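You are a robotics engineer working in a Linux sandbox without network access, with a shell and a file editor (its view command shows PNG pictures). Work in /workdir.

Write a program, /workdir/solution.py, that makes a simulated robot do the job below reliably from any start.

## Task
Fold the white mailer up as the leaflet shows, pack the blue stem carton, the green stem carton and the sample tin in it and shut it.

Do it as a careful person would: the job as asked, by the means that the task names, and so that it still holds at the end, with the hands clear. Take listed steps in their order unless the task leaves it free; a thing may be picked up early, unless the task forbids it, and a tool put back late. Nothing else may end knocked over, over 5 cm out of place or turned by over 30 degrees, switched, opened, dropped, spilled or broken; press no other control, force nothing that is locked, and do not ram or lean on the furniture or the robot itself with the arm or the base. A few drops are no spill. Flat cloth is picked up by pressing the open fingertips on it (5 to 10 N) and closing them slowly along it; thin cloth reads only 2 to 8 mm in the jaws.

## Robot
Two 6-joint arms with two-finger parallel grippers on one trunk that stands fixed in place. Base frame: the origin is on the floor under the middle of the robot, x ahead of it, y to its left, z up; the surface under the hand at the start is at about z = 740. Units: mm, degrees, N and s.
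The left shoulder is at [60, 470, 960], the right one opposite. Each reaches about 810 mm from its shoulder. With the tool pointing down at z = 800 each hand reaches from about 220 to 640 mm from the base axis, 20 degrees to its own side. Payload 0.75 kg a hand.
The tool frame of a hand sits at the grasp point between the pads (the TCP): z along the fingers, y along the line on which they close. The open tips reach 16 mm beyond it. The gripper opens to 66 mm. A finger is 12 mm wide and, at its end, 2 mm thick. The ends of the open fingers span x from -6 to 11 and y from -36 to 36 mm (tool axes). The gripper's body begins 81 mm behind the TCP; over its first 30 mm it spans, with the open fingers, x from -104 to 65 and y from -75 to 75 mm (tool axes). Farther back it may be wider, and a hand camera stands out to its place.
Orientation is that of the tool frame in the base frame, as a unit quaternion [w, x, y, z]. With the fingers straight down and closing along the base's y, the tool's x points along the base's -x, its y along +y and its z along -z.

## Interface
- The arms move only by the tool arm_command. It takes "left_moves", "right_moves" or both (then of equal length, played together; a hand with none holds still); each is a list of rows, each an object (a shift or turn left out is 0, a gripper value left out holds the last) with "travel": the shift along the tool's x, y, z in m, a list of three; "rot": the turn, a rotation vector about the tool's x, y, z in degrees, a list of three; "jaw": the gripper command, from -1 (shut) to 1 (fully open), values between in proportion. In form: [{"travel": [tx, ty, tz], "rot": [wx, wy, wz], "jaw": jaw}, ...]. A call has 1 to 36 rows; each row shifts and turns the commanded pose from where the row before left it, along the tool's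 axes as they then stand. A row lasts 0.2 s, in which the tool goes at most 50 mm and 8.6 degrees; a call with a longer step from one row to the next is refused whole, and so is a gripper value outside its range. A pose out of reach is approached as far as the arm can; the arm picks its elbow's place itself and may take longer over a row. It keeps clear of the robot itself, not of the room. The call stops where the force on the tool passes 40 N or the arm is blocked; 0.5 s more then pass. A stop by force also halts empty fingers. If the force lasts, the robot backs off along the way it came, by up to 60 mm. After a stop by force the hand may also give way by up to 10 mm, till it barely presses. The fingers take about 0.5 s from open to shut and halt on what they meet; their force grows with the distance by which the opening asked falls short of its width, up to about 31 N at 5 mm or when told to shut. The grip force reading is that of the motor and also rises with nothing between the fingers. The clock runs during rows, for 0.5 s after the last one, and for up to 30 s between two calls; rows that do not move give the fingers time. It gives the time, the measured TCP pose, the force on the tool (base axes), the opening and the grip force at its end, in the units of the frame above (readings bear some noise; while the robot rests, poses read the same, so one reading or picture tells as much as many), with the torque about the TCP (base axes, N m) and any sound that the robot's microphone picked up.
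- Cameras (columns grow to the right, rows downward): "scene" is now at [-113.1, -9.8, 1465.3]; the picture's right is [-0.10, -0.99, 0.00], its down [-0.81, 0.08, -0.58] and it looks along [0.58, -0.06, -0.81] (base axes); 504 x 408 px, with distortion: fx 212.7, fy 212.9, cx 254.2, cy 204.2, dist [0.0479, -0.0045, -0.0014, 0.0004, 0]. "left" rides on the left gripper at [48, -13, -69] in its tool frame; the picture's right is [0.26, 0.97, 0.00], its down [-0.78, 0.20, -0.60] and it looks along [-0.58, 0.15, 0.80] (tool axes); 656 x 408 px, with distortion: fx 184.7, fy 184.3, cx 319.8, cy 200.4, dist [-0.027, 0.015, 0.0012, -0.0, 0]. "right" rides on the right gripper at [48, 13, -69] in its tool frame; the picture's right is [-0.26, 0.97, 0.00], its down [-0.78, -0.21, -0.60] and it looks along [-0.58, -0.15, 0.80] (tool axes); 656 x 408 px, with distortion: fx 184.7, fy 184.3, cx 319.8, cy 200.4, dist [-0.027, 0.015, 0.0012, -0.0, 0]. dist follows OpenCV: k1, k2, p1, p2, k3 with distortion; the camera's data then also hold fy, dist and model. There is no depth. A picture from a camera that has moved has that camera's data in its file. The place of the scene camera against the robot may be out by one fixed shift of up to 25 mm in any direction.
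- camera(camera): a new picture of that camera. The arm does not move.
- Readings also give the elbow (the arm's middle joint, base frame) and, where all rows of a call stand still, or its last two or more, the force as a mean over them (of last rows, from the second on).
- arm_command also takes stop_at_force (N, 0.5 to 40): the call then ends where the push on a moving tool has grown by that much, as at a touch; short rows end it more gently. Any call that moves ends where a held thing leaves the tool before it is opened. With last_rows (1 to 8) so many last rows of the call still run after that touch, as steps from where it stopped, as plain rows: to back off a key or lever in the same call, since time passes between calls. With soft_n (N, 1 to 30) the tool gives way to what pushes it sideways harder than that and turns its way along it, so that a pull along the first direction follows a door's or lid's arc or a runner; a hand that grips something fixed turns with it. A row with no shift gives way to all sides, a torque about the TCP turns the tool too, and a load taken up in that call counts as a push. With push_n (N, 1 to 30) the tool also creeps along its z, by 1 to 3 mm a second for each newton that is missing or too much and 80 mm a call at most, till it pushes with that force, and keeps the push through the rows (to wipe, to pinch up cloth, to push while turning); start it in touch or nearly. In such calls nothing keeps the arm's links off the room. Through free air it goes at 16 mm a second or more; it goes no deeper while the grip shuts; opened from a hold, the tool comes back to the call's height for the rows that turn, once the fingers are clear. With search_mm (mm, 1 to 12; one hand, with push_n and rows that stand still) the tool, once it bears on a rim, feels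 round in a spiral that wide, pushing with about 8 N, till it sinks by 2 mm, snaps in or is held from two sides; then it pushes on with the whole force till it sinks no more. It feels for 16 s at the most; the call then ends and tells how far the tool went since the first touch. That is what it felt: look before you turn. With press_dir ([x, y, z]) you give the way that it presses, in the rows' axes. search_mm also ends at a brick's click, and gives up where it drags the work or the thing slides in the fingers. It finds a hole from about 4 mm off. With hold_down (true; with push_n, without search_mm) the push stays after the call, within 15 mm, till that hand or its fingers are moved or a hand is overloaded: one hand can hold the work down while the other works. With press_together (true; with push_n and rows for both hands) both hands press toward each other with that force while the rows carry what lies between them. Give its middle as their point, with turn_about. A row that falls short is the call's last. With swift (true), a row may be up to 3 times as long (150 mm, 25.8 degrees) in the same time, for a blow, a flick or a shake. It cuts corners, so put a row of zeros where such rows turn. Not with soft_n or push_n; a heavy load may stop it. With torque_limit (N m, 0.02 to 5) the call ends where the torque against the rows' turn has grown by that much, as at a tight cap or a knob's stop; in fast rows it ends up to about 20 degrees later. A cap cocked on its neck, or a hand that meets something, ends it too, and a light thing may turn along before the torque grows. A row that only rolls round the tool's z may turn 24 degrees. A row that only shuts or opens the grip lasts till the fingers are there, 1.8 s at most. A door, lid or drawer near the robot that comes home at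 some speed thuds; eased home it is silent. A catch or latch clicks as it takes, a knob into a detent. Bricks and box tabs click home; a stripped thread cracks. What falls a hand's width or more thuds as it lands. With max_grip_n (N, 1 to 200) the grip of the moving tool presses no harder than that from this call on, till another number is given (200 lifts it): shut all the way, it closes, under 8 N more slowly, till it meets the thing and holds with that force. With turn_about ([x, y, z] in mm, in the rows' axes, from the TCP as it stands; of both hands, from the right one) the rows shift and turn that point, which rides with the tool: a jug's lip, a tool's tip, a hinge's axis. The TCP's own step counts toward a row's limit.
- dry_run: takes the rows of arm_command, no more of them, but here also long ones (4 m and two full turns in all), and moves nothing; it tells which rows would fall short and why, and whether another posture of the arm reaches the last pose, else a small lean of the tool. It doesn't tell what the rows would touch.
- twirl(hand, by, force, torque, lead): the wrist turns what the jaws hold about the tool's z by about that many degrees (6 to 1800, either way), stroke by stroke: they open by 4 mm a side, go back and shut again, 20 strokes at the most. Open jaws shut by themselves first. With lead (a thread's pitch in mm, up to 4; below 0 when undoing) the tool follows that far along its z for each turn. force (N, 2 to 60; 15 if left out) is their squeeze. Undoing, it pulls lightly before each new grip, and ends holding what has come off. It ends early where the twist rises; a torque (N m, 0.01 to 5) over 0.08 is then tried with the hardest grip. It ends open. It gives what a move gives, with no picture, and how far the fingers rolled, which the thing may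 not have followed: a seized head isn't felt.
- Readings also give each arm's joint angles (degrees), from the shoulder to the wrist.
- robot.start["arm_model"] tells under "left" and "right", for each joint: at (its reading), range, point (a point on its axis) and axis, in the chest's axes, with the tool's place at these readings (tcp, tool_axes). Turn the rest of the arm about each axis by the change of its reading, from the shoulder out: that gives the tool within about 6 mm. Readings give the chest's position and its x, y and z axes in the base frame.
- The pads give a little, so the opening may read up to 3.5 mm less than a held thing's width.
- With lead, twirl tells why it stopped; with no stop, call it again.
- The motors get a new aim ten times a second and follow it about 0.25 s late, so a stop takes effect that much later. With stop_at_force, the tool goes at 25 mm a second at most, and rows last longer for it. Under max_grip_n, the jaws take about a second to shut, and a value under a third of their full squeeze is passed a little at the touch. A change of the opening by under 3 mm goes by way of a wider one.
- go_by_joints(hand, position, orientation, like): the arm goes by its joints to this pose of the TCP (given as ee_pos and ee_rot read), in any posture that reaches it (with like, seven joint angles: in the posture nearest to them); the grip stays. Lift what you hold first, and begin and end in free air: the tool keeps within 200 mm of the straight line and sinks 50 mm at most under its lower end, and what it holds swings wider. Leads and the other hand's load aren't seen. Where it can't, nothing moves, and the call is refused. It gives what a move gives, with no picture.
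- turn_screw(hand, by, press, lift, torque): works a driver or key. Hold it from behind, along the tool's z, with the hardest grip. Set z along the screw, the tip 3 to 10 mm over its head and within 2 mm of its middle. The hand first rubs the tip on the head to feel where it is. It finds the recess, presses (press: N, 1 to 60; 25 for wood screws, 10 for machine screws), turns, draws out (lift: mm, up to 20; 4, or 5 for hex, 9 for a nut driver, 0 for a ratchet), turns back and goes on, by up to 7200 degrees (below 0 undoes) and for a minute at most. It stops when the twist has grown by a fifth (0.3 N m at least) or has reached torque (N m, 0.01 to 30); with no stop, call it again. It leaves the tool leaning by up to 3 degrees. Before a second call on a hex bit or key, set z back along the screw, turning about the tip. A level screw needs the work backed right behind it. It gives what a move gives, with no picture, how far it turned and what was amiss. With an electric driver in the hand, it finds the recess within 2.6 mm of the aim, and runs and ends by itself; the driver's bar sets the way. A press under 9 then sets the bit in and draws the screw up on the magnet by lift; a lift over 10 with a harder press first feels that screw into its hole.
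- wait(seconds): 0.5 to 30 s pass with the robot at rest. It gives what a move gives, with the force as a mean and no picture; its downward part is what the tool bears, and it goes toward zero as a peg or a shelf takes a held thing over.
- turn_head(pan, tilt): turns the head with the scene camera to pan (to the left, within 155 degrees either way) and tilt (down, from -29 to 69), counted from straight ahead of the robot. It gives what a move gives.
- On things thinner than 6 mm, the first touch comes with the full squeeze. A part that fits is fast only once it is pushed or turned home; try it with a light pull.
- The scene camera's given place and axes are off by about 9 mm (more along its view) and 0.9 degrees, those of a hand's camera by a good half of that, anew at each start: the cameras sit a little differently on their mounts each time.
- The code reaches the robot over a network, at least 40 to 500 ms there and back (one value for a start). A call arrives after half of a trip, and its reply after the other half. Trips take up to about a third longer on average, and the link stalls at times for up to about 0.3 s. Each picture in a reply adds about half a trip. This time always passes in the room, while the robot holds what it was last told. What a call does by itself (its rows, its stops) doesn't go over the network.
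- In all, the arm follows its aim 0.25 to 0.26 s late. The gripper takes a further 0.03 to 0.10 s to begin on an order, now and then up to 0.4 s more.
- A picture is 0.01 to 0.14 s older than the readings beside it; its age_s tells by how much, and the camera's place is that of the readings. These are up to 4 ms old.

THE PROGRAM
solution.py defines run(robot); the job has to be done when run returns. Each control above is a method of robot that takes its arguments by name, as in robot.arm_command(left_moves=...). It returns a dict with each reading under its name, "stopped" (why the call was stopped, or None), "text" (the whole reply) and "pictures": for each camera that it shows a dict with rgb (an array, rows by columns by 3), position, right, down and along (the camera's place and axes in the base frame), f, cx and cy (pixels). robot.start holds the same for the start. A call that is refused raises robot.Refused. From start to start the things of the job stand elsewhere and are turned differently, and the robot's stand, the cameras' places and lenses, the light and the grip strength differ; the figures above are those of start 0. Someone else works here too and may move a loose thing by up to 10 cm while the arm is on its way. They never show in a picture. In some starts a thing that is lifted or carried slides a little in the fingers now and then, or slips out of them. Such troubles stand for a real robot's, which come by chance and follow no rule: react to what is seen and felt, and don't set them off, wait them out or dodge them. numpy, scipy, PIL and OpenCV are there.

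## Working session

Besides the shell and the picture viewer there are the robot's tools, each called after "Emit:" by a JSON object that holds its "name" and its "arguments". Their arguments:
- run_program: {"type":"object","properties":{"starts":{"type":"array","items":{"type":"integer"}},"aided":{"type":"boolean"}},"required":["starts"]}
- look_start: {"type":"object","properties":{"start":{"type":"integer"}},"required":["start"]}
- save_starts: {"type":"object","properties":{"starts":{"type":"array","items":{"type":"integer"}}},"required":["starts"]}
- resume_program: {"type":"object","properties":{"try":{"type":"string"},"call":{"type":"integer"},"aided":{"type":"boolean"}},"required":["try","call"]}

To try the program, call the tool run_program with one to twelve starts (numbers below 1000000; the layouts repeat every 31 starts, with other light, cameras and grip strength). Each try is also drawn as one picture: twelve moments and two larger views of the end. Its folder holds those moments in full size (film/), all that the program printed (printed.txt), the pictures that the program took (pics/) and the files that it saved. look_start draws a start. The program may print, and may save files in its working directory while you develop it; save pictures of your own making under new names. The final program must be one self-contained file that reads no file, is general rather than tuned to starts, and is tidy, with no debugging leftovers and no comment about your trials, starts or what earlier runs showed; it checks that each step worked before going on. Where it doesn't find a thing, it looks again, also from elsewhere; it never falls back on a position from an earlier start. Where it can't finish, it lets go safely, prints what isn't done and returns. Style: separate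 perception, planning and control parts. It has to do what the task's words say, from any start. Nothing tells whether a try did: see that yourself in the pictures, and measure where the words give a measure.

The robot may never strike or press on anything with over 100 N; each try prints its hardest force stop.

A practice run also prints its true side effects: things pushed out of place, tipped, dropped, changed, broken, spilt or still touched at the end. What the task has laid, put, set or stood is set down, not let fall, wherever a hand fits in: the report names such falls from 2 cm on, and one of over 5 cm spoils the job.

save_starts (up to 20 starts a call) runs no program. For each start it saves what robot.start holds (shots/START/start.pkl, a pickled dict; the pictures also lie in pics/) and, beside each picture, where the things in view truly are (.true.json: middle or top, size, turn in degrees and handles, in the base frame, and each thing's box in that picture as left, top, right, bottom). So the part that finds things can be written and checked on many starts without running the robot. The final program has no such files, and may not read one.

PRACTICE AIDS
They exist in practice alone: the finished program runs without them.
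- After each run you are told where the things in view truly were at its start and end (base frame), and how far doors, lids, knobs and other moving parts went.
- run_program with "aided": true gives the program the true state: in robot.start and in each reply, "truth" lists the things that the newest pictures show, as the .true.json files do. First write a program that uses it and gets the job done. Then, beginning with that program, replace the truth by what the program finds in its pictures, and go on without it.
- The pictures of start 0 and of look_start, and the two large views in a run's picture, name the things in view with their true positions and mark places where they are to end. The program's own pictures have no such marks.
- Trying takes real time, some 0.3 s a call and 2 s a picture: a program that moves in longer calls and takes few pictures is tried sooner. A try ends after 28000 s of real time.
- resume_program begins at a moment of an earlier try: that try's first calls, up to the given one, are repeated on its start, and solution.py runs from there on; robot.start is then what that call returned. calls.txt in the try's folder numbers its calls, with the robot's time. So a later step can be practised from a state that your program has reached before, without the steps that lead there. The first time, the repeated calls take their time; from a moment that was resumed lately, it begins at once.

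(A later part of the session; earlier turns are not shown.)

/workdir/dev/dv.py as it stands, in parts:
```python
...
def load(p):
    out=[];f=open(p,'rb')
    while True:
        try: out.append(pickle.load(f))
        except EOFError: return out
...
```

```bash
cd /workdir && cat dev/dv.py; for s in 33 35 47; do echo == $s; cat runs/057_start$s/out.txt | cut -c1-200; done
```

```text
"""dev harness: loads src/*.py as module `sol`, logs calls, keeps checkpoints"""
import traceback,sys,glob,types,pickle,os,time,numpy as np
np.set_printoptions(suppress=True,linewidth=200,precision=2)
sol=types.ModuleType('sol');sys.modules['sol']=sol
for f in sorted(glob.glob('/workdir/src/*.py')): exec(compile(open(f).read(),f,'exec'),sol.__dict__)
globals().update({k:v for k,v in sol.__dict__.items() if not k.startswith('__')})
def load(p):
    out=[];f=open(p,'rb')
    while True:
        try: out.append(pickle.load(f))
        except EOFError: return out
class Log:
    def __init__(s,robot,n=0):
        s.r=robot; s.start=robot.start; s.Refused=robot.Refused; s.f=open('log.pkl','wb'); pickle.dump(('start',{},robot.start),s.f); s.last=robot.start; s.n=n; s.truth={}; s.w=None; s.fresh=set(); s.seen=set()
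    def note(s,name,**k):
        pickle.dump(('note',dict(name=name,n=s.n,**k),None),s.f); s.f.flush()
    def __getattr__(s,n):
        def f(**k):
            r=getattr(s.r,n)(**k); s.n+=1; pickle.dump((n,dict(k,n=s.n),r),s.f); s.f.flush()
            if 'left_ee_pos' in r: s.last=r
            if r.get('stopped'): P('STOP',s.n,r['stopped'][:95])
            for l in r['text'].split('\n'):
                if n!='camera' and not l.startswith(('time','left_','right_','chest','head ','stop','left joints','right joints')): P('  >>',s.n,l)
            if r.get('truth'):
                s.fresh={t['name'] for t in r['truth']}; s.seen|=s.fresh; s.truth.update({t['name']:t for t in r['truth']})
            return r
        return f
_out=None
def P(*a):
    global _out
    if _out is None: _out=open('out.txt','w')
    def f(x):
        if isinstance(x,dict): return '{'+', '.join(f'{short(k)} {v:.1f}' if isinstance(v,(float,int)) else f'{k} {v}' for k,v in x.items() if not isinstance(v,(float,int)) or abs(v)>.25)+'}'
        if isinstance(x,float): return f'{x:.2f}'
        return x
    print(*map(f,a),file=_out,flush=True)
def short(k): return k.replace('left ','L').replace('right ','R').replace('front ear','fe').replace('back ear','be')
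TN={'front':'front wall','back':'back wall','lid':'lid','tuck':'tuck flap'}
for s_ in HANDS: TN.update({f'{s_} front ear':f'{s_} front ear',f'{s_} back ear':f'{s_} back ear',f'{s_} wing':f'{s_} lid wing',f'{s_} outer':f'{s_} outer wall',f'{s_} top':f'{s_} wall top',f'{s_} inner':f'{s_} inner wall'})
def true_state(T,only=None):
    m={}
    if 'white mailer' in T:
        t=T['white mailer'];m.update(x=t['centre'][0],y=t['centre'][1],yaw=t['yaw'],dz=t['centre'][2]-741.5 if t['centre'][2]>742 else 0,tilt=t['tilt'])
    for k,n in TN.items():
        n='white mailer '+n
        if n in T and (only is None or n in only): m[k]=T[n]['now']
    return m
def tell(w,label=''):
    r=w.robot;P(r.n,label,'t',r.last['time'],true_state(r.truth,r.fresh))
    r.note('state',label=label,truth=true_state(r.truth),mailer=dict(w.mailer or {}),arms={h:(a.model,a.joints,a.opening) for h,a in w.hands.arms.items()})
def tips(w,*hs):
    B=inverse(w.mailer.frame)
    for h in hs or HANDS: P('    ',h,'tip',(B@w.hands[h].pose)[:3,3].round(1),'goal',(B@w.hands[h].goal_pose)[:3,3].round(1),'F',(B[:3,:3]@w.robot.last[h+'_contact_force']).round(),'w',w.hands[h].opening)
def save(job,label=''):
    w=job.work; r=w.robot;w.robot=w.hands.robot=None; t=job.troubles; job.troubles=None
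    pickle.dump((job,r.n,r.truth,label),open(f'ck_{r.n}.pkl','wb'));w.robot=w.hands.robot=r; job.troubles=t
def begin(robot,ck=None):
    sol.print=P
    if ck is None: return sol.Job(Log(robot)),None
    job,n,T,label=pickle.load(open(glob.glob(f'/workdir/runs/{ck[0]}*/ck_{ck[1]}.pkl')[0],'rb')); w=job.work; w.robot=w.hands.robot=Log(robot,n);w.robot.truth=T
    job.troubles=StepFailed,robot.Refused
    if 'left_ee_pos' in robot.start:
        for a in w.hands.arms.values(): a.read(robot.start)
    return job,label
def go(robot,ck=None,until=None,attempts=None):
    job,label=begin(robot,ck); steps=list(job.steps()); r=job.work.robot; t0=time.time()
    if attempts: sol.ATTEMPTS=attempts
    while label and steps[0][0]!=label: steps.pop(0)
    try:
        for what,done,action,*args in steps:
            if until and until in what: save(job,what); P('#',r.n,'UNTIL',what); return job
            def act(*a):
                save(job,what); P('#',r.n,what,f't{r.last.get("time",0):.0f} real{time.time()-t0:.0f}'); action(*a)
            job.do(what,done,act,*args)
        job.free_hands(); P('#',r.n,'ALL DONE',f't{r.last.get("time",0):.0f} real{time.time()-t0:.0f}')
    except Exception as e:
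        P('#',r.n,'EXC',repr(e),[f'{os.path.basename(t.filename)}:{t.lineno}' for t in traceback.extract_tb(e.__traceback__)])
    return job
_recover=sol.Job.recover
def recover(self):
    P('  at',[f'{t.name}:{t.lineno}' for t in traceback.extract_tb(sys.exc_info()[2]) if 'src' in t.filename]); _recover(self)
sol.Job.recover=recover
_view=sol.Workplace.view
def view(self,camera,*a,**k):
    v=_view(self,camera,*a,**k);r=self.robot
    r.note('view',cam=camera,camera=v.camera,spread=v.spread,truth=true_state(r.truth),fresh=true_state(r.truth,r.fresh),mailer=dict(self.mailer or {}),arms={h:(a.model,a.joints,a.opening) for h,a in self.hands.arms.items()});return v
sol.Workplace.view=view

_take=sol.Hands.take
def take(self,reply):
    r=_take(self,reply)
    if hasattr(self.robot,'note'): self.robot.note('servo',truth=true_state(self.robot.truth),d={h:(a.goal.copy(),a.aim.copy(),a.way.copy(),a.joints.copy(),a.push.copy(),a.opening) for h,a in self.arms.items()})
    return r
sol.Hands.take=take

# ---- clearance helpers
from scipy.spatial import ConvexHull
def planes(b): return np.unique(ConvexHull(b).equations.round(5),axis=0)
def sdf(b,p): e=planes(b); return (p@e[:,:3].T+e[:,3]).max(1)
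def dense(b,n=7):
    s=np.linspace(0,1,n)[:,None,None,None]; return (s*b[:,None]+(1-s)*b[None]).reshape(-1,3)
PP={}
for i_,(n_,p_) in enumerate(PANELS.items()):
    lo,hi=p_.outline.min(0),p_.outline.max(0); g=cuboid(np.arange(lo[0],hi[0],3),np.arange(lo[1],hi[1],3),[0])
    PP[n_]=np.r_[g[p_.outside_by(g)<0],EDGES.points[EDGES.panel==i_]]
BN=['f-','f+','r-','r+','rail','wrist','mount','cam','fore','upper']
PLATFORM=cuboid((-300,200),(-700,700),(600,833))
def clear(w,state,mailer=None,lim=8):
    """state {hand:(pose,opening)}"""
    out=[];bl={}
    for h in HANDS:
        a=w.hands[h]
        if h in state:
            j=a.model.posture(state[h][0])
            if j is None: out.append(f'{h} UNREACHABLE'); continue
            if a.model.margin(j)<8 or abs(j[4])<12: out.append(f'{h} joints {j.round()}')
            bl[h]=a.model.blocks(j,state[h][1])
        else: bl[h]=a.model.blocks(a.joints,a.opening)
    for h in bl:
        if h not in state: continue
        for n,b in zip(BN[:9],bl[h]):
            if n[0]!='f' or n=='fore':
                if b[:,2].min()-TABLE_Z<lim: out.append(f'{h[0]}.{n}-table {b[:,2].min()-TABLE_Z:.0f}')
            d=sdf(PLATFORM,dense(b)).min()
            if d<lim+8: out.append(f'{h[0]}.{n}-platform {d:.0f}')
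            for pn,f in (mailer or w.mailer).panel_frames().items():
                d=sdf(b,apply(f,PP[pn])).min()-1.5
                if d<(lim if n[:2] not in('f-','f+') else 2): out.append(f'{h[0]}.{n}-{short(pn)} {d:.0f}')
    if len(bl)==2:
        d=min((min(sdf(a,dense(b)).min(),sdf(b,dense(a)).min()),m,n) for m,a in zip(BN[:9],bl['left']) for n,b in zip(BN[:9],bl['right']))
        if d[0]<25: out.append(f'l.{d[1]}-r.{d[2]} {d[0]:.0f}')
    return '; '.join(out)
def truth(w,*names):
    t=true_state(w.robot.truth,w.robot.fresh); return {short(k):t.get(k,'?') for k in names}
def mir(h,T): return T if h=='right' else np.diag((-1,1,1,1.))@T@np.diag((1,-1,1,1.))
def fin(p,R,op,toward): return pose(np.array(p,float)-R[:,1]*np.sign(R[:,1]@toward)*op/2-R[:,0]*np.clip(R[:,0]@toward*30,-1,1)*4.9,R)
def ftip(w,h,toward):
    T=inverse(w.mailer.frame)@w.hands[h].pose; return (T[:3,3]+T[:3,1]*np.sign(T[:3,1]@toward)*w.hands[h].opening/2+T[:3,0]*np.clip(T[:3,0]@toward*10,-1,1)*4.9).round(1)
def sync(w):
    t=true_state(w.robot.truth); w.mailer=w.mailer.changed({k:v for k,v in t.items() if k in CREASES})
_route=sol.Surroundings.route
def route(self,target,opening,detours):
    r=_route(self,target,opening,detours); s=self.shortfall(r,opening)
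    if s>4: P('  !! route short',self.arm.name,round(s),len(r))
    return r
sol.Surroundings.route=route
_spot=sol.Workplace.spot
def spot(self,hand,thing,*a):
    ok=_spot(self,hand,thing,*a); t=self.robot.truth.get(thing.name); p=thing.place
    P(self.robot.n,'spot',thing.name[0],f'{p[0,3]:.0f},{p[1,3]:.0f},{wrapped(bearing(p[:3,0]),180):.0f}' if ok else 'NONE',*([f'true {t["centre"][0]:.0f},{t["centre"][1]:.0f},{wrapped(t["yaw"],180):.0f} z{t["centre"][2]:.0f}'+(f' TILT {t["tilt"]}' if t['tilt'] else '')] if t else []))
    return ok
sol.Workplace.spot=spot
_look=sol.Workplace.look
def look(self,*cams,**k):
    r=self.robot; before=dict(self.mailer); r.seen=set(); f=_look(self,*cams,**k); t=true_state(r.truth,r.seen); M=self.mailer
    r.note('look',before=before,kw=k,after=dict(M)); ex=k.get('expect') or {}
    P(r.n,f'look {f.agreement:.2f} @{M["x"]:.0f},{M["y"]:.0f},{M["yaw"]:.1f}',*([f'err {M["x"]-t["x"]:.0f},{M["y"]-t["y"]:.0f},{M["yaw"]-t["yaw"]:.0f}'+(f' TILT {t["tilt"]}' if t['tilt'] else '')] if 'x' in t else []),
      *[f'{short(n)} {M[n]:.0f}'+('' if f.confirms(n) else '?')+(f'(TRUE {t[n]:.0f})' if abs(t.get(n,M[n])-M[n])>3 else '') for n in CREASES if n in ex or abs(t.get(n,M[n])-M[n])>3 or abs(M[n]-before[n])>3])
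    return f
sol.Workplace.look=look
_play=sol.Hands.play
def play(self,joint_paths,*a,**k):
    msg=set()
    for h,p in joint_paths.items():
        p=np.array([self[h].goal]+list(p))
        if abs(np.diff(p,axis=0)).max()>14: msg.add(f'{h} joint step {abs(np.diff(p,axis=0)).max(0).round()} pitch {abs(p[:,4]).min():.0f}')
        if p[:,2].min()<-56: msg.add(f'{h} far {p[:,2].min():.0f}')
    if msg: P('  !!',self.robot.n+1,*msg)
    return _play(self,joint_paths,*a,**k)
sol.Hands.play=play
== 33
# 0 find the mailer t0 real0
  !! 37 left far -66
  !! 39 left far -66
# 48 put the blue stem carton aside t126 real113
51 spot b 355,129,-9 true 357,125,-9 z749
66 spot b 560,172,0 true 562,165,0 z749
# 66 put the green stem carton aside t154 real141
# 68 put the sample tin aside t158 real144
71 spot s 366,-320,0 true 364,-324,62 z748
85 spot s 440,-361,0 true 438,-366,62 z748
# 85 lay the blank straight t180 real166
92 look 0.97 @376,-90,-117.8 err 0,2,0
99 look 0.97 @370,-68,-105.4 err -1,4,1
106 look 0.97 @386,-7,-89.9 err -1,4,0
# 106 raise the back wall t217 real221
110 look 0.99 @386,-7,-89.8 err -1,4,0
115 look 0.97 @386,-7,-89.8 err -1,5,0
STOP 118 stopped in row 6 (left hand): the force on the tool passed its limit at 40 N (the readings are 
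Trouble while trying to raise the back wall: a hand met more force than it may
  at ['do:56', 'raise_wall:130', 'lift_edge:248', 'close_gently:223', 'send:129']
128 look 0.98 @386,-7,-89.7 err -1,5,0
133 look 0.99 @386,-8,-89.7 err -1,4,0 front 0 back -2 lid 2 tuck -1 Lfe 1 Lbe 3 Lwing 1 Louter -4(TRUE 0) Linner 12(TRUE 0) Rfe 1 Rbe 2 Rwing 1 Router -5(TRUE 0) Rinner 13(TRUE 0)
# 133 raise the back wall t277 real289
137 look 0.99 @386,-7,-89.6 err -1,5,0 Louter -4(TRUE 0) Router -4(TRUE 0) Rinner 10(TRUE 0)
142 look 0.97 @386,-8,-89.6 err -1,4,0 Router -3(TRUE 0)
150 look 0.97 @386,-8,-89.5 err -1,4,0 Rbe 1
152 look 0.97 @386,-8,-89.6 err -1,4,0
160 look 0.97 @386,-8,-89.6 err -2,5,0 Rbe 1
162 look 0.97 @386,-8,-89.5 err -2,5,1
170 look 0.97 @386,-8,-89.6 err -2,5,0 Rbe 1
172 look 0.97 @386,-8,-89.5 err -2,5,0
180 look 0.97 @387,-9,-89.6 err -1,4,0 Rbe 1
# 180 EXC StepFailed('2 attempts were not enough') ['dv.py:74', '70_job.py:61']
== 35
# 0 find the mailer t0 real0
  !! 8 right far -66
  !! 10 right far -66
# 47 put the blue stem carton aside t121 real109
50 spot b 468,133,-4 true 469,131,-5 z749
64 spot b 557,173,0 true 559,169,0 z749
# 64 put the green stem carton aside t146 real133
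# 66 put the sample tin aside t150 real136
# 67 lay the blank straight t150 real137
76 look 0.97 @405,-92,-100.9 err -1,2,0
83 look 0.96 @388,-20,-91.5 err -1,2,1
88 look 0.98 @383,-9,-89.9 err -1,2,0
# 88 raise the back wall t189 real189
91 look 0.99 @382,-8,-89.8 err -2,3,0
96 look 0.96 @383,-9,-89.9 err -1,2,0
104 look 0.98 @385,-10,-88.6 err -1,1,0 Rbe 9
118 look 0.89 @385,-10,-88.7 err -1,2,0 back 48 Rbe 13
# 118 raise the front wall t251 real274
124 look 0.98 @384,-9,-89.0 err -1,2,0
129 look 0.97 @385,-10,-89.0 err -1,2,0
137 look 0.96 @385,-11,-89.0 err -1,1,1 Rfe 6
139 look 0.95 @385,-11,-89.0 err -1,2,1
147 look 0.94 @386,-11,-89.1 err -0,2,1 Rfe 6
149 look 0.95 @385,-11,-89.1 err -1,2,1
157 look 0.96 @386,-11,-89.0 err -1,2,1 Rfe 8
171 look 0.93 @389,-11,-87.1 err -2,2,1 front 53 Rfe 17
# 171 stand the back wall up t350 real396
176 look 0.95 @387,-9,-87.3 err -1,2,1
198 look 0.95 @386,-9,-87.9 err -1,3,0 front 48 back 98 Lbe -39 Rbe -39
# 198 stand the front wall up t405 real469
  !! route short right 4 4
218 look 0.81 @389,-9,-86.9 err -2,2,0 front 91? back 89 Lfe -20?(TRUE -38) Rfe -20?(TRUE -38)
# 218 fold the right back ear in t453 real532
224 look 0.86 @388,-8,-86.9 err -2,2,0 front 95 Lfe -20?(TRUE -38) Rfe -20?(TRUE -38)
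236 look 0.83 @388,-8,-86.9 err -2,2,0 front 95? back 80 Lfe -20?(TRUE -38) Rfe -20?(TRUE -38) Rbe 85
# 236 fold the right front ear in t507 real583
247 look 0.86 @410,5,-72.3 err -1,2,1 front 94 back 81 Lfe -20?(TRUE -38) Rfe 4
# 247 fold the right front ear in t538 real621
252 look 0.86 @407,5,-71.6 err -1,2,0 Lfe -20?(TRUE -38)
264 look 0.89 @412,8,-68.5 err -1,2,0 front 80 back 81 Lfe -20?(TRUE -38) Rfe 95
# 264 lock the right side wall t578 real663
Trouble while trying to lock the right side wall: the right hand cannot reach that far
  at ['do:56', 'close_side:231', 'right_walls:217', 'approach:138', 'route:169']
273 look 0.89 @410,10,-68.5 err -1,3,1 Lfe -20?(TRUE -38)
278 look 0.74 @410,9,-68.5 err -1,2,0 front 80 back 81? lid 0? tuck 50 Lfe -37 Lbe -38? Lwing -0? Louter -1 Linner 3(TRUE -0) Rfe 95 Rbe 86? Rwing -1? Router -0 Rinner 2
# 278 lock the right side wall t610 real699
282 look 0.75 @410,9,-68.4 err -1,2,1 tuck 50?(TRUE 1)
Trouble while trying to lock the right side wall: the right hand cannot reach that far
  at ['do:56', 'close_side:231', 'right_walls:217', 'approach:138', 'route:169']
293 look 0.90 @410,11,-68.6 err -0,2,0 tuck 50?(TRUE 1)
298 look 0.75 @409,11,-68.7 err -1,2,0 front 80 back 81? lid 0? tuck 49 Lfe -37 Lbe -38? Lwing -0? Louter -1 Linner 3(TRUE -0) Rfe 95 Rbe 87? Rwing -1? Router -1 Rinner 5(TRUE 1)
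# 298 EXC StepFailed('2 attempts were not enough') ['dv.py:74', '70_job.py:61']
== 47
# 0 find the mailer t0 real0
  !! 5 right far -63
  !! 8 right far -63
# 49 put the blue stem carton aside t132 real114
52 spot b 360,140,25 true 364,141,25 z749
66 spot b 559,172,1 true 562,174,1 z749
# 66 put the green stem carton aside t160 real140
# 68 put the sample tin aside t165 real144
# 69 lay the blank straight t165 real145
  >> 73 left hand out of reach, approached as far as the arm can: row 3 (row 3: the arm would meet the robot's body; short by 4.0 mm and 0.0 degrees)
Trouble while trying to lay the blank straight: it found no way there; nothing moved
  at ['do:56', 'slide_blank:113', 'follow:184', 'play:162', 'send:135', '<genexpr>:135', 'aim_at:144']
80 look 0.90 @350,-97,-58.4 err -3,-2,-0
86 look 0.97 @349,-96,-58.6 err -4,-1,-1 front 0 back -0 lid 1 tuck 0 Lfe 2 Lbe 1 Lwing 0 Louter -4(TRUE 0) Linner 11(TRUE 0) Rfe 1 Rbe 1 Rwing 1 Router -4(TRUE -0) Rinner 11(TRUE 0)
# 86 lay the blank straight t208 real198
95 look 0.98 @353,-55,-69.4 err -4,-1,-0 Linner 8(TRUE 0) Rinner 4(TRUE 0)
100 look 0.98 @355,-45,-76.1 err -4,-2,-0 Linner 8(TRUE 0) Rinner 4?(TRUE 0)
108 look 0.97 @372,-8,-86.2 err -5,-1,-0 Linner 5(TRUE 0)
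113 look 0.94 @376,-8,-87.1 err -3,-2,-0 Linner 5(TRUE 0)
# 113 EXC StepFailed('2 attempts were not enough') ['dv.py:74', '70_job.py:61']
```

```bash
cd /workdir && cat src/20_arm.py src/57_table.py; cat dev/looks.py; cat dev/where.py; cat dev/ed.py; cat o
```

```text
# ======================================================================
# Models: the arms
# ======================================================================
# A hand's pose is that of its tool frame moved to the middle of the fingertips.

JOINT_AXES = np.array([UP, Y_AXIS, Y_AXIS, X_AXIS, Y_AXIS, X_AXIS])
LINKS = np.array([(0, 0, 0), (59.55, 0, 300), (200, 0, 0), (100, 0, 0), (69.74, 0, 0), (130, 0, 0)], float)
JOINT_RANGE = np.array([(-170, 170), (-100, 69), (-78, 86), (-170, 170), (-102, 123), (-172, 172)], float)
FLANGE_TO_TOOL = turn(Y_AXIS * 90)
TOOL_TO_TIP = pose((3.0, 0.0, 16.0))
FULL_OPENING = 66.0

FINGER_WEDGE = np.array([(x * half, y, z) for half, ys, z in ((4.9, (0, 1.5), 0), (18, (0, 22), -55))
                         for x in (-1, 1) for y in ys], float)
FINGER_ROOT = cuboid((-18, 26), (0, 29), (-97, -52))
HAND_BODY = [cuboid((-26, 32), (-75, 75), (-128, -97)), cuboid((-25, 25), (-30, 30), (-216, -128)),
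             cuboid((-107, -25), (-24, 24), (-145, -97)), cuboid((35, 62), (-28, 28), (-112, -80))]


def finger_blocks(opening):
    """Convex blocks of both fingers, in the hand's frame."""
    return [(block + (0, opening / 2, 0)) * (1, side, 1)
            for block in (FINGER_WEDGE, FINGER_ROOT) for side in (-1, 1)]


class ArmModel:
    """Kinematics of one arm, as its motors read it and as it truly is."""

    # Joint offsets, shift and lean of the base, link lengths, shift and turn of the camera.
    ERROR_SPREAD = np.array([1.5, 1.5, 1.5, 3, 1.5, 1.5, 3, 3, 3, .5, .5, 1, 1, 5, 5, 5, .5, .5, .5])

    def __init__(self, shoulder, camera_mount):
        self.shoulder = np.array(shoulder, float)
        self.camera_mount = camera_mount
        self.errors = np.zeros(len(self.ERROR_SPREAD))

    def chain(self, joints, errors=None):
        """The hand's pose, and a point on each joint's axis with the axis."""
        errors = self.errors if errors is None else errors
        point, rotation = self.shoulder + errors[6:9], turn((errors[9], errors[10], 0))
        stretch = (1, 1 + errors[11] / 306, 1 + errors[12] / 200, 1, 1, 1)
        points, axes = [], []
        for axis, link, angle, scale in zip(JOINT_AXES, LINKS, joints + errors[:6], stretch):
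            points.append(point)
            axes.append(rotation @ axis)
            rotation = rotation @ turn(axis * angle)
            point = point + rotation @ link * scale
        return pose(point, rotation @ FLANGE_TO_TOOL) @ TOOL_TO_TIP, np.array(points), np.array(axes)

    def hand(self, joints, errors=None):
        return self.chain(joints, errors)[0]

    def tool_as_read(self, joints):
        return self.hand(joints, 0 * self.errors) @ inverse(TOOL_TO_TIP)

    def mount(self, errors=None):
        return nudged(self.camera_mount, (self.errors if errors is None else errors)[13:])

    def camera(self, joints, errors=None):
        return self.hand(joints, errors) @ self.mount(errors)

    def jacobian(self, joints, errors=None):
        hand, points, axes = self.chain(joints, errors)
        return hand, np.r_[np.cross(axes, hand[:3, 3] - points).T * RAD, axes.T]

    def solve(self, target, joints, errors=None):
        """Joints near the given ones that put the hand at the target, or None."""
        for _ in range(40):
            hand, jacobian = self.jacobian(joints, errors)
            miss = difference(target, hand)
            if np.abs(miss).max() < 0.01:
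                return joints
            step = np.linalg.solve(jacobian.T @ jacobian + 1e-4 * np.eye(6), jacobian.T @ miss)
            joints = joints + step * min(1, 20 / np.abs(step).max())
        return None

    def posture(self, target):
        """The elbow-up joints for a hand pose, or None where it is out of reach."""
        flange = target[:3, :3] @ FLANGE_TO_TOOL.T
        wrist = (target @ inverse(TOOL_TO_TIP))[:3, 3] - flange @ LINKS[4:].sum(0) - self.shoulder
        upper, fore, span = np.linalg.norm(LINKS[1]), LINKS[2:4, 0].sum(), np.linalg.norm(wrist)
        if not 150 < span < upper + fore:
            return None
        rise = np.arcsin(wrist[2] / span)
        upper_rise = rise + np.arccos((upper ** 2 + span ** 2 - fore ** 2) / (2 * upper * span))
        fore_rise = rise - np.arccos((fore ** 2 + span ** 2 - upper ** 2) / (2 * fore * span))
        waist = np.arctan2(wrist[1], wrist[0]) / RAD
        shoulder = (np.arctan2(LINKS[1, 2], LINKS[1, 0]) - upper_rise) / RAD
        rest = (turn(UP * waist) @ turn(-Y_AXIS * fore_rise / RAD)).T @ flange
        wrist_joints = np.array([np.arctan2(rest[1, 0], -rest[2, 0]), np.arccos(np.clip(rest[0, 0], -1, 1)),
                                 np.arctan2(rest[0, 1], rest[0, 2])]) / RAD
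        if abs(wrist_joints[0]) > 115:
            wrist_joints = wrapped(wrist_joints * (1, -1, 1) + (180, 0, 180))
        joints = self.solve(target, np.r_[waist, shoulder, -fore_rise / RAD - shoulder, wrist_joints] - self.errors[:6])
        return joints if joints is not None and self.margin(joints) >= 0 else None

    @staticmethod
    def margin(joints):
        """How far the joints are from the ends of their ranges."""
        return min((joints - JOINT_RANGE[:, 0]).min(), (JOINT_RANGE[:, 1] - joints).min())

    def ease(self, target):
        """How far a pose keeps the arm from its joints' ends, from a straight wrist and from full stretch."""
        joints = self.posture(target)
        return -np.inf if joints is None else min(self.margin(joints), abs(joints[4]), joints[2] + 65)

    def joint_path(self, route, shift, angle):
        """Postures along a route on which each joint turns evenly, in steps of at most this shift and angle."""
        path = [route[0]]
        for start, end in zip(route, route[1:]):
            poses = [self.hand(joints) for joints in np.linspace(start, end, 9)]
            steps = np.array(list(map(difference, poses[1:], poses))).reshape(-1, 2, 3)
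            path += list(np.linspace(start, end, int(8 * (np.linalg.norm(steps, axis=2) / (shift, angle)).max()) + 2)[1:])
        return path

    def weight_torques(self, joints):
        """Torque (N m) of the arm's own weight about each joint."""
        hand, points, axes = self.chain(joints)
        masses = [(1, 0.8, 0.3 * points[1] + 0.7 * points[2]), (2, 0.8, (points[2] + points[3]) / 2),
                  (3, 0.32, (points[3] + points[4]) / 2), (4, 0.41, (points[4] + 2 * points[5]) / 3),
                  (5, 0.7, apply(hand, (-21, 0, -108)))]
        torques = np.zeros(6)
        for joint, mass, centre in masses:
            moments = np.cross(centre - points[:joint + 1], -UP * mass * 0.00981)
            torques[:joint + 1] += (moments * axes[:joint + 1]).sum(1)
        return torques

    def blocks(self, joints, opening):
        """Convex blocks of the fingers, the hand and the arm, in the world."""
        hand, points, _ = self.chain(joints)
        ball = 40 * np.r_[np.eye(3), -np.eye(3), unit(cuboid((-1, 1), (-1, 1), (-1, 1)))]
        limbs = [np.r_[points[2] + ball, points[4] + ball], np.r_[points[1] + 1.8 * ball, points[2] + 1.8 * ball]]
        return [apply(hand, block) for block in finger_blocks(opening) + HAND_BODY] + limbs
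# ======================================================================
# Planning: where the blank and the things go
# ======================================================================

HOME = {"x": 383.0, "y": -10.0, "yaw": -90.0}  # where both hands reach all of the blank
HANDS_ROOM = (295.0, 135.0)  # half the size of the space that the hands need beside it
GRASP_HEIGHT, GRASP_LEAN = 5.0, 12.0


def gap_to_blank(mailer, block):
    points = apply(inverse(mailer.frame), filled(block, 5))
    return min(panel.outside_by(points).min() for panel in PANELS.values())


def ways_home(mailer):
    """Sequences of places that lead the blank home: turning as it shifts, earlier, or later."""
    def place(shift, twist):
        shares = {"x": max(shift, twist), "y": shift, "yaw": twist}
        return mailer.changed({name: mailer[name] + share * (HOME[name] - mailer[name]) for name, share in shares.items()})

    return [[place(np.clip(share - bow * share * (1 - share), 0, 1), np.clip(share + bow * share * (1 - share), 0, 1))
             for share in np.linspace(0, 1, 9)] for bow in (0, 0.7, -0.7, 1.5, -1.5)]


def next_slide(mailer, blocks):
    """The place to slide the blank toward next; it is chosen too far, since the blank lags behind the fingers."""
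    way = max(ways_home(mailer), key=lambda way: min([25] + [gap_to_blank(place, block) for place in way[2:] for block in blocks]))
    near = [place for place in way[2:] if distance(place.frame, mailer.frame) < 70 and abs(place["yaw"] - mailer["yaw"]) < 16]
    goal = near[-1] if near else way[1]
    return mailer.changed({name: mailer[name] + 1.25 * (goal[name] - mailer[name]) for name in HOME})


def sliding_pose(mailer, hand, shoulder):
    """A hand's pose with its fingertips on its own side of the flat blank."""
    spot = apply(mailer.frame, (SIDE[hand] * 150, 0, 3))
    outward = (spot - shoulder) * (1, 1, 0)
    return pose(spot, attitude(np.interp(np.linalg.norm(outward), (330, 480), (0.1, 0.33)) * unit(outward) - UP, -outward))


def is_in_the_way(mailer, block):
    x, y, _ = np.abs(apply(inverse(Mailer(HOME).frame), filled(block, 5))).T
    return (((x < HANDS_ROOM[0]) & (y < HANDS_ROOM[1] - 20 * (block[0, 1] > 0))).any()
            or min(gap_to_blank(place, block) for place in ways_home(mailer)[0][(8 if block[0, 1] > 0 else 2):]) < 20)


def waiting_place(mailer, thing, blocks):
    """A place out of the way: on the narrow left end of the table beside the lid, else the nearest free one."""
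    if thing.place[1, 3] > HOME["y"]:
        return pose((HOME["x"] + 178, HOME["y"] + 180, TABLE_Z))
    places = [pose(point, thing.place[:3, :3]) for point in cuboid(range(300, 600, 20), range(-480, -310, 20), [TABLE_Z])]
    for place in sorted(places, key=lambda place: distance(place, thing.place)):
        if (not is_in_the_way(mailer, thing.block(shifted(place, 20 * Y_AXIS)))
                and all(cdist(filled(thing.block(place), 4), filled(block, 4)).min() > 40 for block in blocks)):
            return place
    raise StepFailed(f"there is no room for the {thing.name}")


def grasp_pose(model, place):
    """The hand's pose that holds a thing across its width, leaning toward one of its ends."""
    return max((place @ pose(GRASP_HEIGHT * UP, turn(Y_AXIS * lean) @ attitude(-UP, -X_AXIS))
                for lean in (-GRASP_LEAN, GRASP_LEAN)), key=lambda grasp: min(20, model.ease(grasp)))


def handier_way_round(model, start, place, grip):
    """A place as it is or turned end for end, whichever the hand that holds the thing gets to more easily."""
    return max((place, place @ pose(rotation=turn(UP * 180))),
               key=lambda end: min(25, model.ease(end @ grip)) - abs(difference(end, start)[5]) / 20)


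def facing_away(thing, shoulder, blocks):
    """The thing's place with x away from a shoulder; a round thing's is turned to keep the fingers off the others."""
    outward = (thing.place[:3, 3] - shoulder) * (1, 1, 0)
    if thing.colour is not None:
        return thing.place @ pose(rotation=turn(UP * 180 * (thing.place[:3, 0] @ outward < 0)))
    places = [pose(thing.place[:3, 3], turn(UP * (bearing(outward) + angle))) for angle in (0, 25, -25, 50, -50, 75, -75)]
    fingers = cuboid([0], (-40, 40), [0])
    return max(places, key=lambda place: min([25] + [cdist(apply(place, fingers), filled(block, 8)).min() for block in blocks]))


def carrying_path(mailer, hand, start, end):
    """Places of a thing on its way: low over the table, and over the side wall where that stands."""
    if mailer[f"{hand} outer"] < 45:
        return [shifted(start, 28 * UP), shifted(end, 28 * UP)]
    gate = pose(apply(mailer.frame, (SIDE[hand] * 180, 0, 0)), end[:3, :3])
    corners = [start, end] if distance(start, end) < 120 else [start, gate, end]
    places = [nudged(first, share * difference(last, first)) for first, last in zip(corners, corners[1:])
              for share in np.linspace(0, 1, 4, endpoint=False)] + [end]
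    heights = [np.interp(abs((inverse(mailer.frame) @ place)[0, 3]), (200, 270), (WALL + 16, 28)) for place in places]
    return [shifted(place, (TABLE_Z + height - place[2, 3]) * UP) for place, height in zip(places, heights)]


def lies_clear_inside(mailer, thing):
    """Whether a thing lies in the mailer and leaves room for the wings and the tuck flap."""
    x, y, _ = apply(inverse(mailer.frame), thing.block()).T
    return np.abs(x).max() < LID_X - 6 and -FLOOR_Y + 16 < y.min() and y.max() < FLOOR_Y + 5
"""collect logged looks: python3 dev/looks.py run... -> dev/looks/<run>.pkl"""
import sys; sys.path.insert(0,'/workdir/dev')
from dv import *
def looks(run):
    out=[];cur=None;pic=None;T={}
    L=load(glob.glob(f'/workdir/runs/{run}*/log.pkl')[0])
    for n,k,r in L:
        if n=='camera': pic=r['pictures'][k['camera']]
        elif n=='note' and k['name']=='view':
            if cur is None: cur=dict(n=k['n'],views=[],fresh={},mailer=k['mailer']); out.append(cur)
            cur['views'].append((pic,k)); cur['fresh'].update(k['fresh']); cur['truth']=k['truth']
        elif n=='note' and k['name']=='look':
            if cur: cur.update(k)
            cur=None
        elif n!='note' and not any(x[0]=='note' and x[1]['name']=='look' for x in L[:0]): cur=cur if NEW(L) else None
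    return out
_c={}
def NEW(L):
    if id(L) not in _c: _c[id(L)]=any(x[0]=='note' and x[1]['name']=='look' for x in L)
    return _c[id(L)]
def mk(pic,k):
    v=View(pic,k['camera'],k['spread'][::3])
    for h,(m,j,o) in k['arms'].items():
        b=m.blocks(j,o); v.hide(b[:4] if h==k['cam'] else b)
    v.name=k['cam']; return v
def draw(fit,out='/workdir/pics/m.png',s=2,maxw=1300):
    ims=[]
    for v,c in zip(fit.views,fit.cameras):
        C=Contours(fit.mailer.panel_frames(),v,c)
        if len(C.points)<3: continue
        lo=np.maximum(C.pixels.min(0)-25,0).astype(int); hi=(C.pixels.max(0)+25).astype(int)
        im=v.rgb[lo[1]:hi[1],lo[0]:hi[0]]; z=min(420/im.shape[0],650/im.shape[1]); im=cv2.resize((255*(im/255)**.7).astype(np.uint8),None,fx=z,fy=z,interpolation=cv2.INTER_CUBIC)
        for p,d in zip((C.pixels-lo+.5)*z-.5,C.darker): cv2.circle(im,tuple(p.round().astype(int).tolist()),1,(255,0,0) if d else (0,200,255),-1)
        if v.name!='scene': im=im[::-1,::-1]
        ims.append(np.pad(im,((0,421-im.shape[0]),(0,4),(0,0))))
    im=np.concatenate(ims,1)
    if out: cv2.imwrite(out,im[:,:,::-1])
    return im
"""where.py RUN hand a b names...: tip in the true mailer frame per call"""
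from dv import *
run,h,a,b=sys.argv[1:5]; L=load(glob.glob(f'/workdir/runs/{run}*/log.pkl')[0]); off=np.array([-.6,3.5,.6]) if 'OFF' not in os.environ else np.array(eval(os.environ['OFF']))
m=[k['arms'][h][0] for n,k,r in L if n=='note' and k['name']=='view'][-1]; last=None
for n,k,r in L:
    if n not in('note','start'): last=(n,k,r)
    elif n=='note' and k['name']=='servo' and int(a)<=k['n']<=int(b) and last:
        t=k['truth']; B=inverse(Mailer({'x':t['x']+off[0],'y':t['y']+off[1],'yaw':t['yaw']+off[2]}).frame); g,aim,_,j,push,op=k['d'][h]
        print(k['n'],''.join(x[0] for x in last[1] if x.endswith('moves')) or last[0][:4],'tip',(B@m.hand(j))[:3,3].round(1),'goal',(B@m.hand(g))[:3,3].round(),'F',(B[:3,:3]@last[2][h+'_contact_force']).round(),op,'@',t['x'],t['y'],t['yaw'],t['tilt'],*[t.get(x) for x in sys.argv[5:]])
import glob
def sub(a,b,n=1):
    hits=[p for p in sorted(glob.glob('/workdir/src/*.py')) if a in open(p).read()]
    assert sum(open(p).read().count(a) for p in hits)==n or (n==0 and hits),(hits,a)
    for p in hits: s=open(p).read(); open(p,'w').write(s.replace(a,b))
#!/bin/bash
d=$(ls -d /workdir/runs/* | tail -1); n=$(basename $d | cut -d_ -f1); for d in /workdir/runs/${n}_*; do echo "== $d"; cat $d/out.txt; done; date +%T
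```

```bash
cd /workdir/dev && OFF=2,1,0 python3 where.py 057_start31 right 219 236 front back 'right front ear' lid; echo; OFF=2,1,0 python3 where.py 057_start31 left 245 262 front back 'right front ear'; echo;  OFF=-1,4.5,0 python3 where.py 057_start33 left 110 119; OFF=-1,4.5,0 python3 where.py 057_start33 left 137 146; OFF=-1,4.5,0 python3 where.py 057_start33 right 142 160 'right back ear'
```

```text
219 r tip [ -42.6 -115.3  113.5] goal [ -42. -111.  114.] F [15. -4.  0.] 0.0 @ 383.0 -8.0 -89.0 0 47.5 98.0 11.1 1.6
220 r tip [ -43.4 -111.8   14.3] goal [ -42. -111.   14.] F [-4.  0.  4.] 0.0 @ 383.0 -8.0 -89.0 0 47.5 98.0 11.1 1.6
221 r tip [-43.  -35.7  52. ] goal [-42. -14.  37.] F [ 13. -11.   4.] 0.0 @ 383.0 -8.0 -89.0 1 111.8 97.9 10.9 1.6
222 r tip [-40.3 -16.2  35.8] goal [-42. -14.  37.] F [ 15. -12.  10.] 0.0 @ 383.0 -8.0 -89.0 0 138.6 93.8 -2.6 1.3
223 r tip [-40.9 -16.2  30.6] goal [-42. -11.  33.] F [10. -8. 16.] 0.0 @ 383.0 -8.0 -89.0 0 142.9 93.3 -12.2 1.3
224 r tip [-41.  -15.5  28.4] goal [-42.  -9.  31.] F [11. -8. 17.] 0.0 @ 383.0 -8.0 -89.0 0 145.6 93.3 -19.1 1.3
225 r tip [-41.1 -14.4  27.1] goal [-42.  -8.  29.] F [ 16. -11.  18.] 0.0 @ 383.0 -8.0 -89.0 0 147.4 93.0 -23.7 1.3
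226 r tip [-41.1 -13.9  26. ] goal [-42.  -7.  28.] F [ 17. -12.  18.] 0.0 @ 383.0 -8.0 -89.0 0 149.1 92.7 -27.9 1.3
227 r tip [-41.  -13.3  25.5] goal [-42.  -7.  27.] F [ 17. -12.  18.] 0.0 @ 383.0 -8.0 -89.0 0 149.9 92.6 -30.9 1.3
228 r tip [-41.1 -13.   24.9] goal [-42.  -6.  26.] F [ 17. -12.  19.] 0.0 @ 383.0 -8.0 -89.0 0 150.8 92.4 -34.5 1.3
229 r tip [-41.2 -13.   23.6] goal [-42.  -6.  24.] F [ 18. -14.  20.] 0.0 @ 384.0 -8.0 -89.0 0 152.6 92.1 -40.6 1.3
230 r tip [-41.1 -12.3  22. ] goal [-42.  -6.  23.] F [ 14. -10.  20.] 0.0 @ 384.0 -8.0 -89.0 0 154.9 91.7 -49.2 1.3
231 r tip [-41.1 -11.1  19.1] goal [-42.  -5.  21.] F [ 13. -10.  18.] 0.0 @ 384.0 -8.0 -89.0 0 158.7 91.2 -61.6 1.3
232 wait tip [-40.9  -9.9  16.4] goal [-42.  -5.  21.] F [ 9. -7. 16.] 0.0 @ 384.0 -8.0 -89.0 0 161.9 90.8 -75.2 1.3
233 r tip [-43.8 -72.2  53.5] goal [-42. -70.  52.] F [-17.   9.  -4.] 0.0 @ 384.0 -8.0 -89.0 0 96.0 90.8 -40.4 1.3
234 r tip [-44.7 -72.9  64.4] goal [-42. -70.  62.] F [-5.  4. -5.] 0.0 @ 384.0 -8.0 -89.0 0 96.0 90.8 -40.4 1.3
235 r tip [-45.4 -74.1 109.4] goal [-42. -70. 108.] F [-0.  0. -7.] 0.0 @ 384.0 -8.0 -89.0 0 96.0 90.8 -40.4 1.3
236 r tip [188.6  -2.1 111.6] goal [190.  -0. 110.] F [-1.  1.  5.] 66.0 @ 384.0 -8.0 -89.0 0 96.0 90.8 -40.4 1.3

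246 l tip [-53.4 -13.5  17.1] goal [-52. -12.  17.] F [2. 2. 4.] 30.0 @ 381.0 -6.0 -89.0 0 95.9 90.7 -40.4
247 l tip [-55.7 -15.    9. ] goal [-52. -12.   9.] F [-9. -5. 22.] 28.8 @ 381.0 -6.0 -89.0 0 95.9 90.7 -40.4
248 r tip [-55.6 -14.9   9. ] goal [-52. -12.   9.] F [-8. -3. 25.] 29.1 @ 381.0 -6.0 -89.0 0 95.9 90.7 -40.4
249 r tip [-55.6 -14.9   9. ] goal [-52. -12.   9.] F [-8. -3. 25.] 29.1 @ 381.0 -6.0 -89.0 0 95.9 94.0 -40.4
250 r tip [-55.4 -14.8   8.9] goal [-52. -12.   9.] F [-7. -2. 26.] 29.1 @ 381.0 -6.0 -89.0 0 95.9 94.0 -40.4
251 r tip [-55.3 -14.9   9. ] goal [-52. -12.   9.] F [-6. -1. 24.] 29.1 @ 381.0 -6.0 -89.0 0 95.9 80.7 -40.4
252 wait tip [-55.2 -14.8   9. ] goal [-52. -12.   9.] F [-5. -1. 25.] 29.1 @ 381.0 -6.0 -89.0 0 95.9 80.7 -40.4
253 r tip [-55.2 -14.9   9. ] goal [-52. -12.   9.] F [-5. -1. 24.] 28.8 @ 381.0 -6.0 -89.0 0 95.9 80.7 -40.4
254 r tip [-55.2 -14.9   9. ] goal [-52. -12.   9.] F [-4. -1. 24.] 28.8 @ 381.0 -6.0 -89.0 0 95.9 80.7 -40.4
255 r tip [-55.2 -14.9   9. ] goal [-52. -12.   9.] F [-5. -1. 24.] 28.8 @ 381.0 -6.0 -89.0 0 95.9 80.7 -40.4
258 r tip [-55.1 -14.9   9. ] goal [-52. -12.   9.] F [-4.  0. 23.] 28.8 @ 381.0 -6.0 -89.0 0 95.8 80.7 -40.4
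259 r tip [-54.9 -15.1   8.8] goal [-51. -14.   9.] F [-6. -0. 28.] 29.1 @ 385.0 -4.0 -86.0 0 85.6 80.9 -52.3
260 r tip [-54.6 -17.3   9. ] goal [-49. -19.   9.] F [-6.  3. 25.] 29.4 @ 396.0 1.0 -79.0 0 95.0 80.9 31.5
261 r tip [-53.4 -18.    9.3] goal [-47. -22.   9.] F [1. 0. 2.] 30.0 @ 403.0 7.0 -73.0 0 94.0 81.2 4.6
262 r tip [-53.7 -19.2   9.7] goal [-54. -20.   9.] F [2. 1. 0.] 30.0 @ 407.0 9.0 -70.0 0 93.3 81.4 4.6

111 l tip [-1.9  1.8 12.3] goal [-5.  5. 12.] F [-2. -1.  5.] 39.5 @ 387.0 -11.0 -90.0 0
112 l tip [-4.   1.6  3.3] goal [-5.  5.  4.] F [-5. -4. 22.] 39.5 @ 387.0 -11.0 -90.0 0
113 l tip [-3.9  1.7  3.3] goal [-5.  5.  4.] F [-13.  -6.  23.] 39.5 @ 387.0 -11.0 -90.0 0
114 r tip [-3.7  1.8  3.2] goal [-5.  5.  4.] F [-12.  -6.  23.] 39.5 @ 387.0 -11.0 -90.0 0
116 r tip [-4.7  1.9  3.2] goal [-6.  5.  4.] F [-12.  -7.  24.] 39.5 @ 387.0 -12.0 -90.0 0
117 r tip [-4.7  1.9  3.2] goal [-6.  5.  4.] F [-11.  -5.  24.] 39.5 @ 387.0 -12.0 -90.0 0
118 r tip [-4.   2.1  3.8] goal [-5.  5.  4.] F [-5. -2.  4.] 39.9 @ 387.0 -11.0 -90.0 0
119 r tip [-4.7  2.2  4.1] goal [-5.  2.  4.] F [-4. -2.  1.] 39.9 @ 387.0 -12.0 -90.0 0
138 l tip [-0.2  7.3 23.5] goal [-5.  5. 12.] F [-6. -4.  5.] 39.5 @ 387.0 -12.0 -90.0 0
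139 l tip [-5.4  3.9  3.5] goal [-5.  5.  4.] F [ 1.  0. 11.] 39.5 @ 387.0 -12.0 -90.0 0
140 l tip [-5.2  4.   3.6] goal [-5.  5.  4.] F [-3. -0. 15.] 39.5 @ 387.0 -12.0 -90.0 0
141 r tip [-5.1  4.1  3.4] goal [-5.  5.  4.] F [-3. -1. 15.] 39.5 @ 387.0 -12.0 -90.0 0
143 r tip [-5.   4.1  3.5] goal [-5.  5.  4.] F [-3. -2. 14.] 39.5 @ 387.0 -12.0 -90.0 0
144 r tip [-5.   4.1  3.5] goal [-5.  5.  4.] F [-4. -2. 14.] 39.5 @ 387.0 -12.0 -90.0 0
145 r tip [-5.   4.1  3.5] goal [-5.  5.  4.] F [-4. -2. 15.] 39.5 @ 387.0 -12.0 -90.0 0
146 r tip [-4.8  4.1  3.4] goal [-5.  5.  4.] F [-5. -1. 15.] 39.5 @ 387.0 -12.0 -90.0 0
143 r tip [99.7 79.2 25.4] goal [105.  76.  14.] F [-0.  1.  4.] 66.1 @ 387.0 -12.0 -90.0 0 0.0
144 r tip [101.   77.3  14.7] goal [105.  76.   6.] F [-1.  1.  5.] 66.1 @ 387.0 -12.0 -90.0 0 0.0
145 r tip [101.9  77.   12.7] goal [105.  76.   6.] F [0. 0. 3.] 37.6 @ 387.0 -12.0 -90.0 0 0.0
146 r tip [91.  80.8 46.3] goal [95. 76. 29.] F [ 0.  1. -8.] 37.6 @ 387.0 -12.0 -90.0 0 0.0
147 r tip [90.6 80.8 47. ] goal [95. 76. 29.] F [ 0.  0. -6.] 65.7 @ 387.0 -12.0 -90.0 0 0.0
148 r tip [90.7 79.7 54.5] goal [95. 76. 39.] F [-2.  1. -7.] 65.7 @ 387.0 -12.0 -90.0 0 0.0
149 r tip [91.2 78.4 82.3] goal [95. 76. 68.] F [ 0.  1. -8.] 65.7 @ 387.0 -12.0 -90.0 0 0.0
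151 r tip [102.7  77.6  99.4] goal [106.  76.  86.] F [-10.  13.  -4.] 65.7 @ 387.0 -12.0 -90.0 0 0.0
153 r tip [102.4  79.3  23.3] goal [106.  76.  14.] F [-3.  1.  5.] 65.7 @ 387.0 -12.0 -90.0 0 0.0
154 r tip [103.1  77.4  14.6] goal [106.  76.   6.] F [-2.  1.  4.] 65.7 @ 387.0 -12.0 -90.0 0 0.0
155 r tip [104.8  77.6  13. ] goal [106.  76.   6.] F [ 0. -1.  4.] 37.6 @ 387.0 -12.0 -90.0 0 0.0
156 r tip [90.4 80.7 46.5] goal [95. 76. 30.] F [-0.  0. -7.] 37.6 @ 387.0 -12.0 -90.0 0 0.0
157 r tip [89.1 82.2 49.4] goal [95. 76. 30.] F [-2.  2. -7.] 65.7 @ 387.0 -12.0 -90.0 0 0.0
158 r tip [87.7 81.4 57.6] goal [94. 76. 40.] F [-8. 11. -6.] 65.7 @ 387.0 -13.0 -90.0 0 0.0
159 r tip [89.6 77.6 83. ] goal [94. 75. 68.] F [-1.  1. -8.] 65.7 @ 388.0 -13.0 -90.0 0 0.0
```

```bash
cd /workdir/dev && cat > txt.py <<'E'
"""txt.py RUN n...: reply text"""
from dv import *
L=load(glob.glob(f'/workdir/runs/{sys.argv[1]}*/log.pkl')[0])
for n,k,r in L:
    if n not in('note','start') and str(k['n']) in sys.argv[2:]:
        print('---',k['n'],n,{a:(len(b) if isinstance(b,list) else b) for a,b in k.items()}); print('\n'.join(l for l in r['text'].split('\n') if not l.startswith(('chest','head')) and 'elbow' not in l and '_rot' not in l))
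E
python3 txt.py 057_start33 117 118; python3 txt.py 057_start31 261; python3 txt.py 057_start47 73; ls ../runs/057_start33; cat ../runs/057_start33/printed.txt | tail
```

```text
--- 117 arm_command {'right_moves': 4, 'n': 117}
time: 241.4
left_ee_pos: [376.9, -5.3, 761.6]
left_contact_force: [-5.1, 10.8, 23.8]
left_torque: [0.18, -0.02, 0.12]
left_grip_width: 39.5
left_grasp_force: 0.1
left_joint angles: [59.5, 44.5, 0.0, 86.0, -22.9, 24.2, -133.8]
right_ee_pos: [461.7, -124.7, 761.9]
right_contact_force: [-11.4, -8.6, 8.5]
right_torque: [-0.08, -0.19, -0.09]
right_grip_width: 65.4
right_grasp_force: 0.0
right_joint angles: [37.4, 46.2, 0.0, 77.6, 11.5, 50.5, 34.0]
right joints allow a turn about the tool's z of: [140.0, -210.0]
--- 118 arm_command {'right_moves': 7, 'n': 118}
time: 243.2
left_ee_pos: [377.0, -5.0, 762.2]
left_contact_force: [-2.5, 4.7, 4.2]
left_mean force: [-6.0, 10.12, 24.08]
left_torque: [-0.3, -0.07, -0.05]
left_grip_width: 39.9
left_grasp_force: 0.0
left_joint angles: [59.5, 44.5, 0.0, 86.0, -23.0, 24.4, -133.7]
right_ee_pos: [463.2, -130.0, 759.5]
right_contact_force: [-3.0, -2.2, 1.3]
right_mean force: [-6.54, -5.52, 8.03]
right_torque: [0.12, -0.18, -0.09]
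right_grip_width: 42.2
right_grasp_force: 0.2
right_joint angles: [36.9, 46.4, 0.0, 77.6, 11.3, 50.8, 33.7]
right joints allow a turn about the tool's z of: [140.0, -210.0]
stops so far: 1, the hardest at 40 N
stopped in row 6 (left hand): the force on the tool passed its limit at 40 N (the readings are from after the stop); the commanded pose is now the measured one
--- 261 arm_command {'right_moves': 13, 'n': 261}
time: 568.3
left_ee_pos: [363.5, 60.0, 762.5]
left_contact_force: [0.6, -0.4, 2.1]
left_torque: [0.22, 0.13, -0.12]
left_grip_width: 30.0
left_grasp_force: 0.0
left_joint angles: [49.7, 37.1, 0.0, 99.7, 26.2, 22.7, -151.9]
right_ee_pos: [358.5, -97.0, 771.0]
right_contact_force: [4.6, 2.9, 0.2]
right_torque: [-0.02, 0.14, 0.17]
right_grip_width: 0.0
right_grasp_force: 25.4
right_joint angles: [43.1, 33.4, 0.0, 106.9, 48.1, 27.4, 85.6]
right joints allow a turn about the tool's z of: [90.0, -260.0]
stops so far: 1, the hardest at 40 N
stopped in row 10 (left hand): the force on the tool passed its limit at 40 N (the readings are from after the stop); the commanded pose is now the measured one
--- 73 arm_command {'left_moves': 3, 'right_moves': 3, 'n': 73}
time: 177.6
left_ee_pos: [265.3, 32.0, 761.8]
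left_contact_force: [1.1, -2.1, 6.2]
left_torque: [0.35, 0.18, 0.03]
left_grip_width: 30.0
left_grasp_force: 0.1
left_joint angles: [65.3, 34.5, 0.0, 103.4, -2.3, 23.6, -4.5]
left hand out of reach, approached as far as the arm can: row 3 (row 3: the arm would meet the robot's body; short by 4.0 mm and 0.0 degrees)
right_ee_pos: [427.0, -218.0, 760.9]
right_contact_force: [0.1, -0.6, 9.3]
right_torque: [-0.21, 0.27, -0.05]
right_grip_width: 30.0
right_grasp_force: 0.0
right_joint angles: [34.9, 30.5, 0.0, 111.3, -2.4, 21.9, -2.6]
left joints allow a turn about the tool's z of: [0.0, -140.0]
right joints allow a turn about the tool's z of: [180.0, -170.0]
calls.txt
ck_0.pkl
ck_106.pkl
ck_133.pkl
ck_48.pkl
ck_66.pkl
ck_68.pkl
ck_85.pkl
film
film.png
log.pkl
out.txt
pics
printed.txt
solution.py
```

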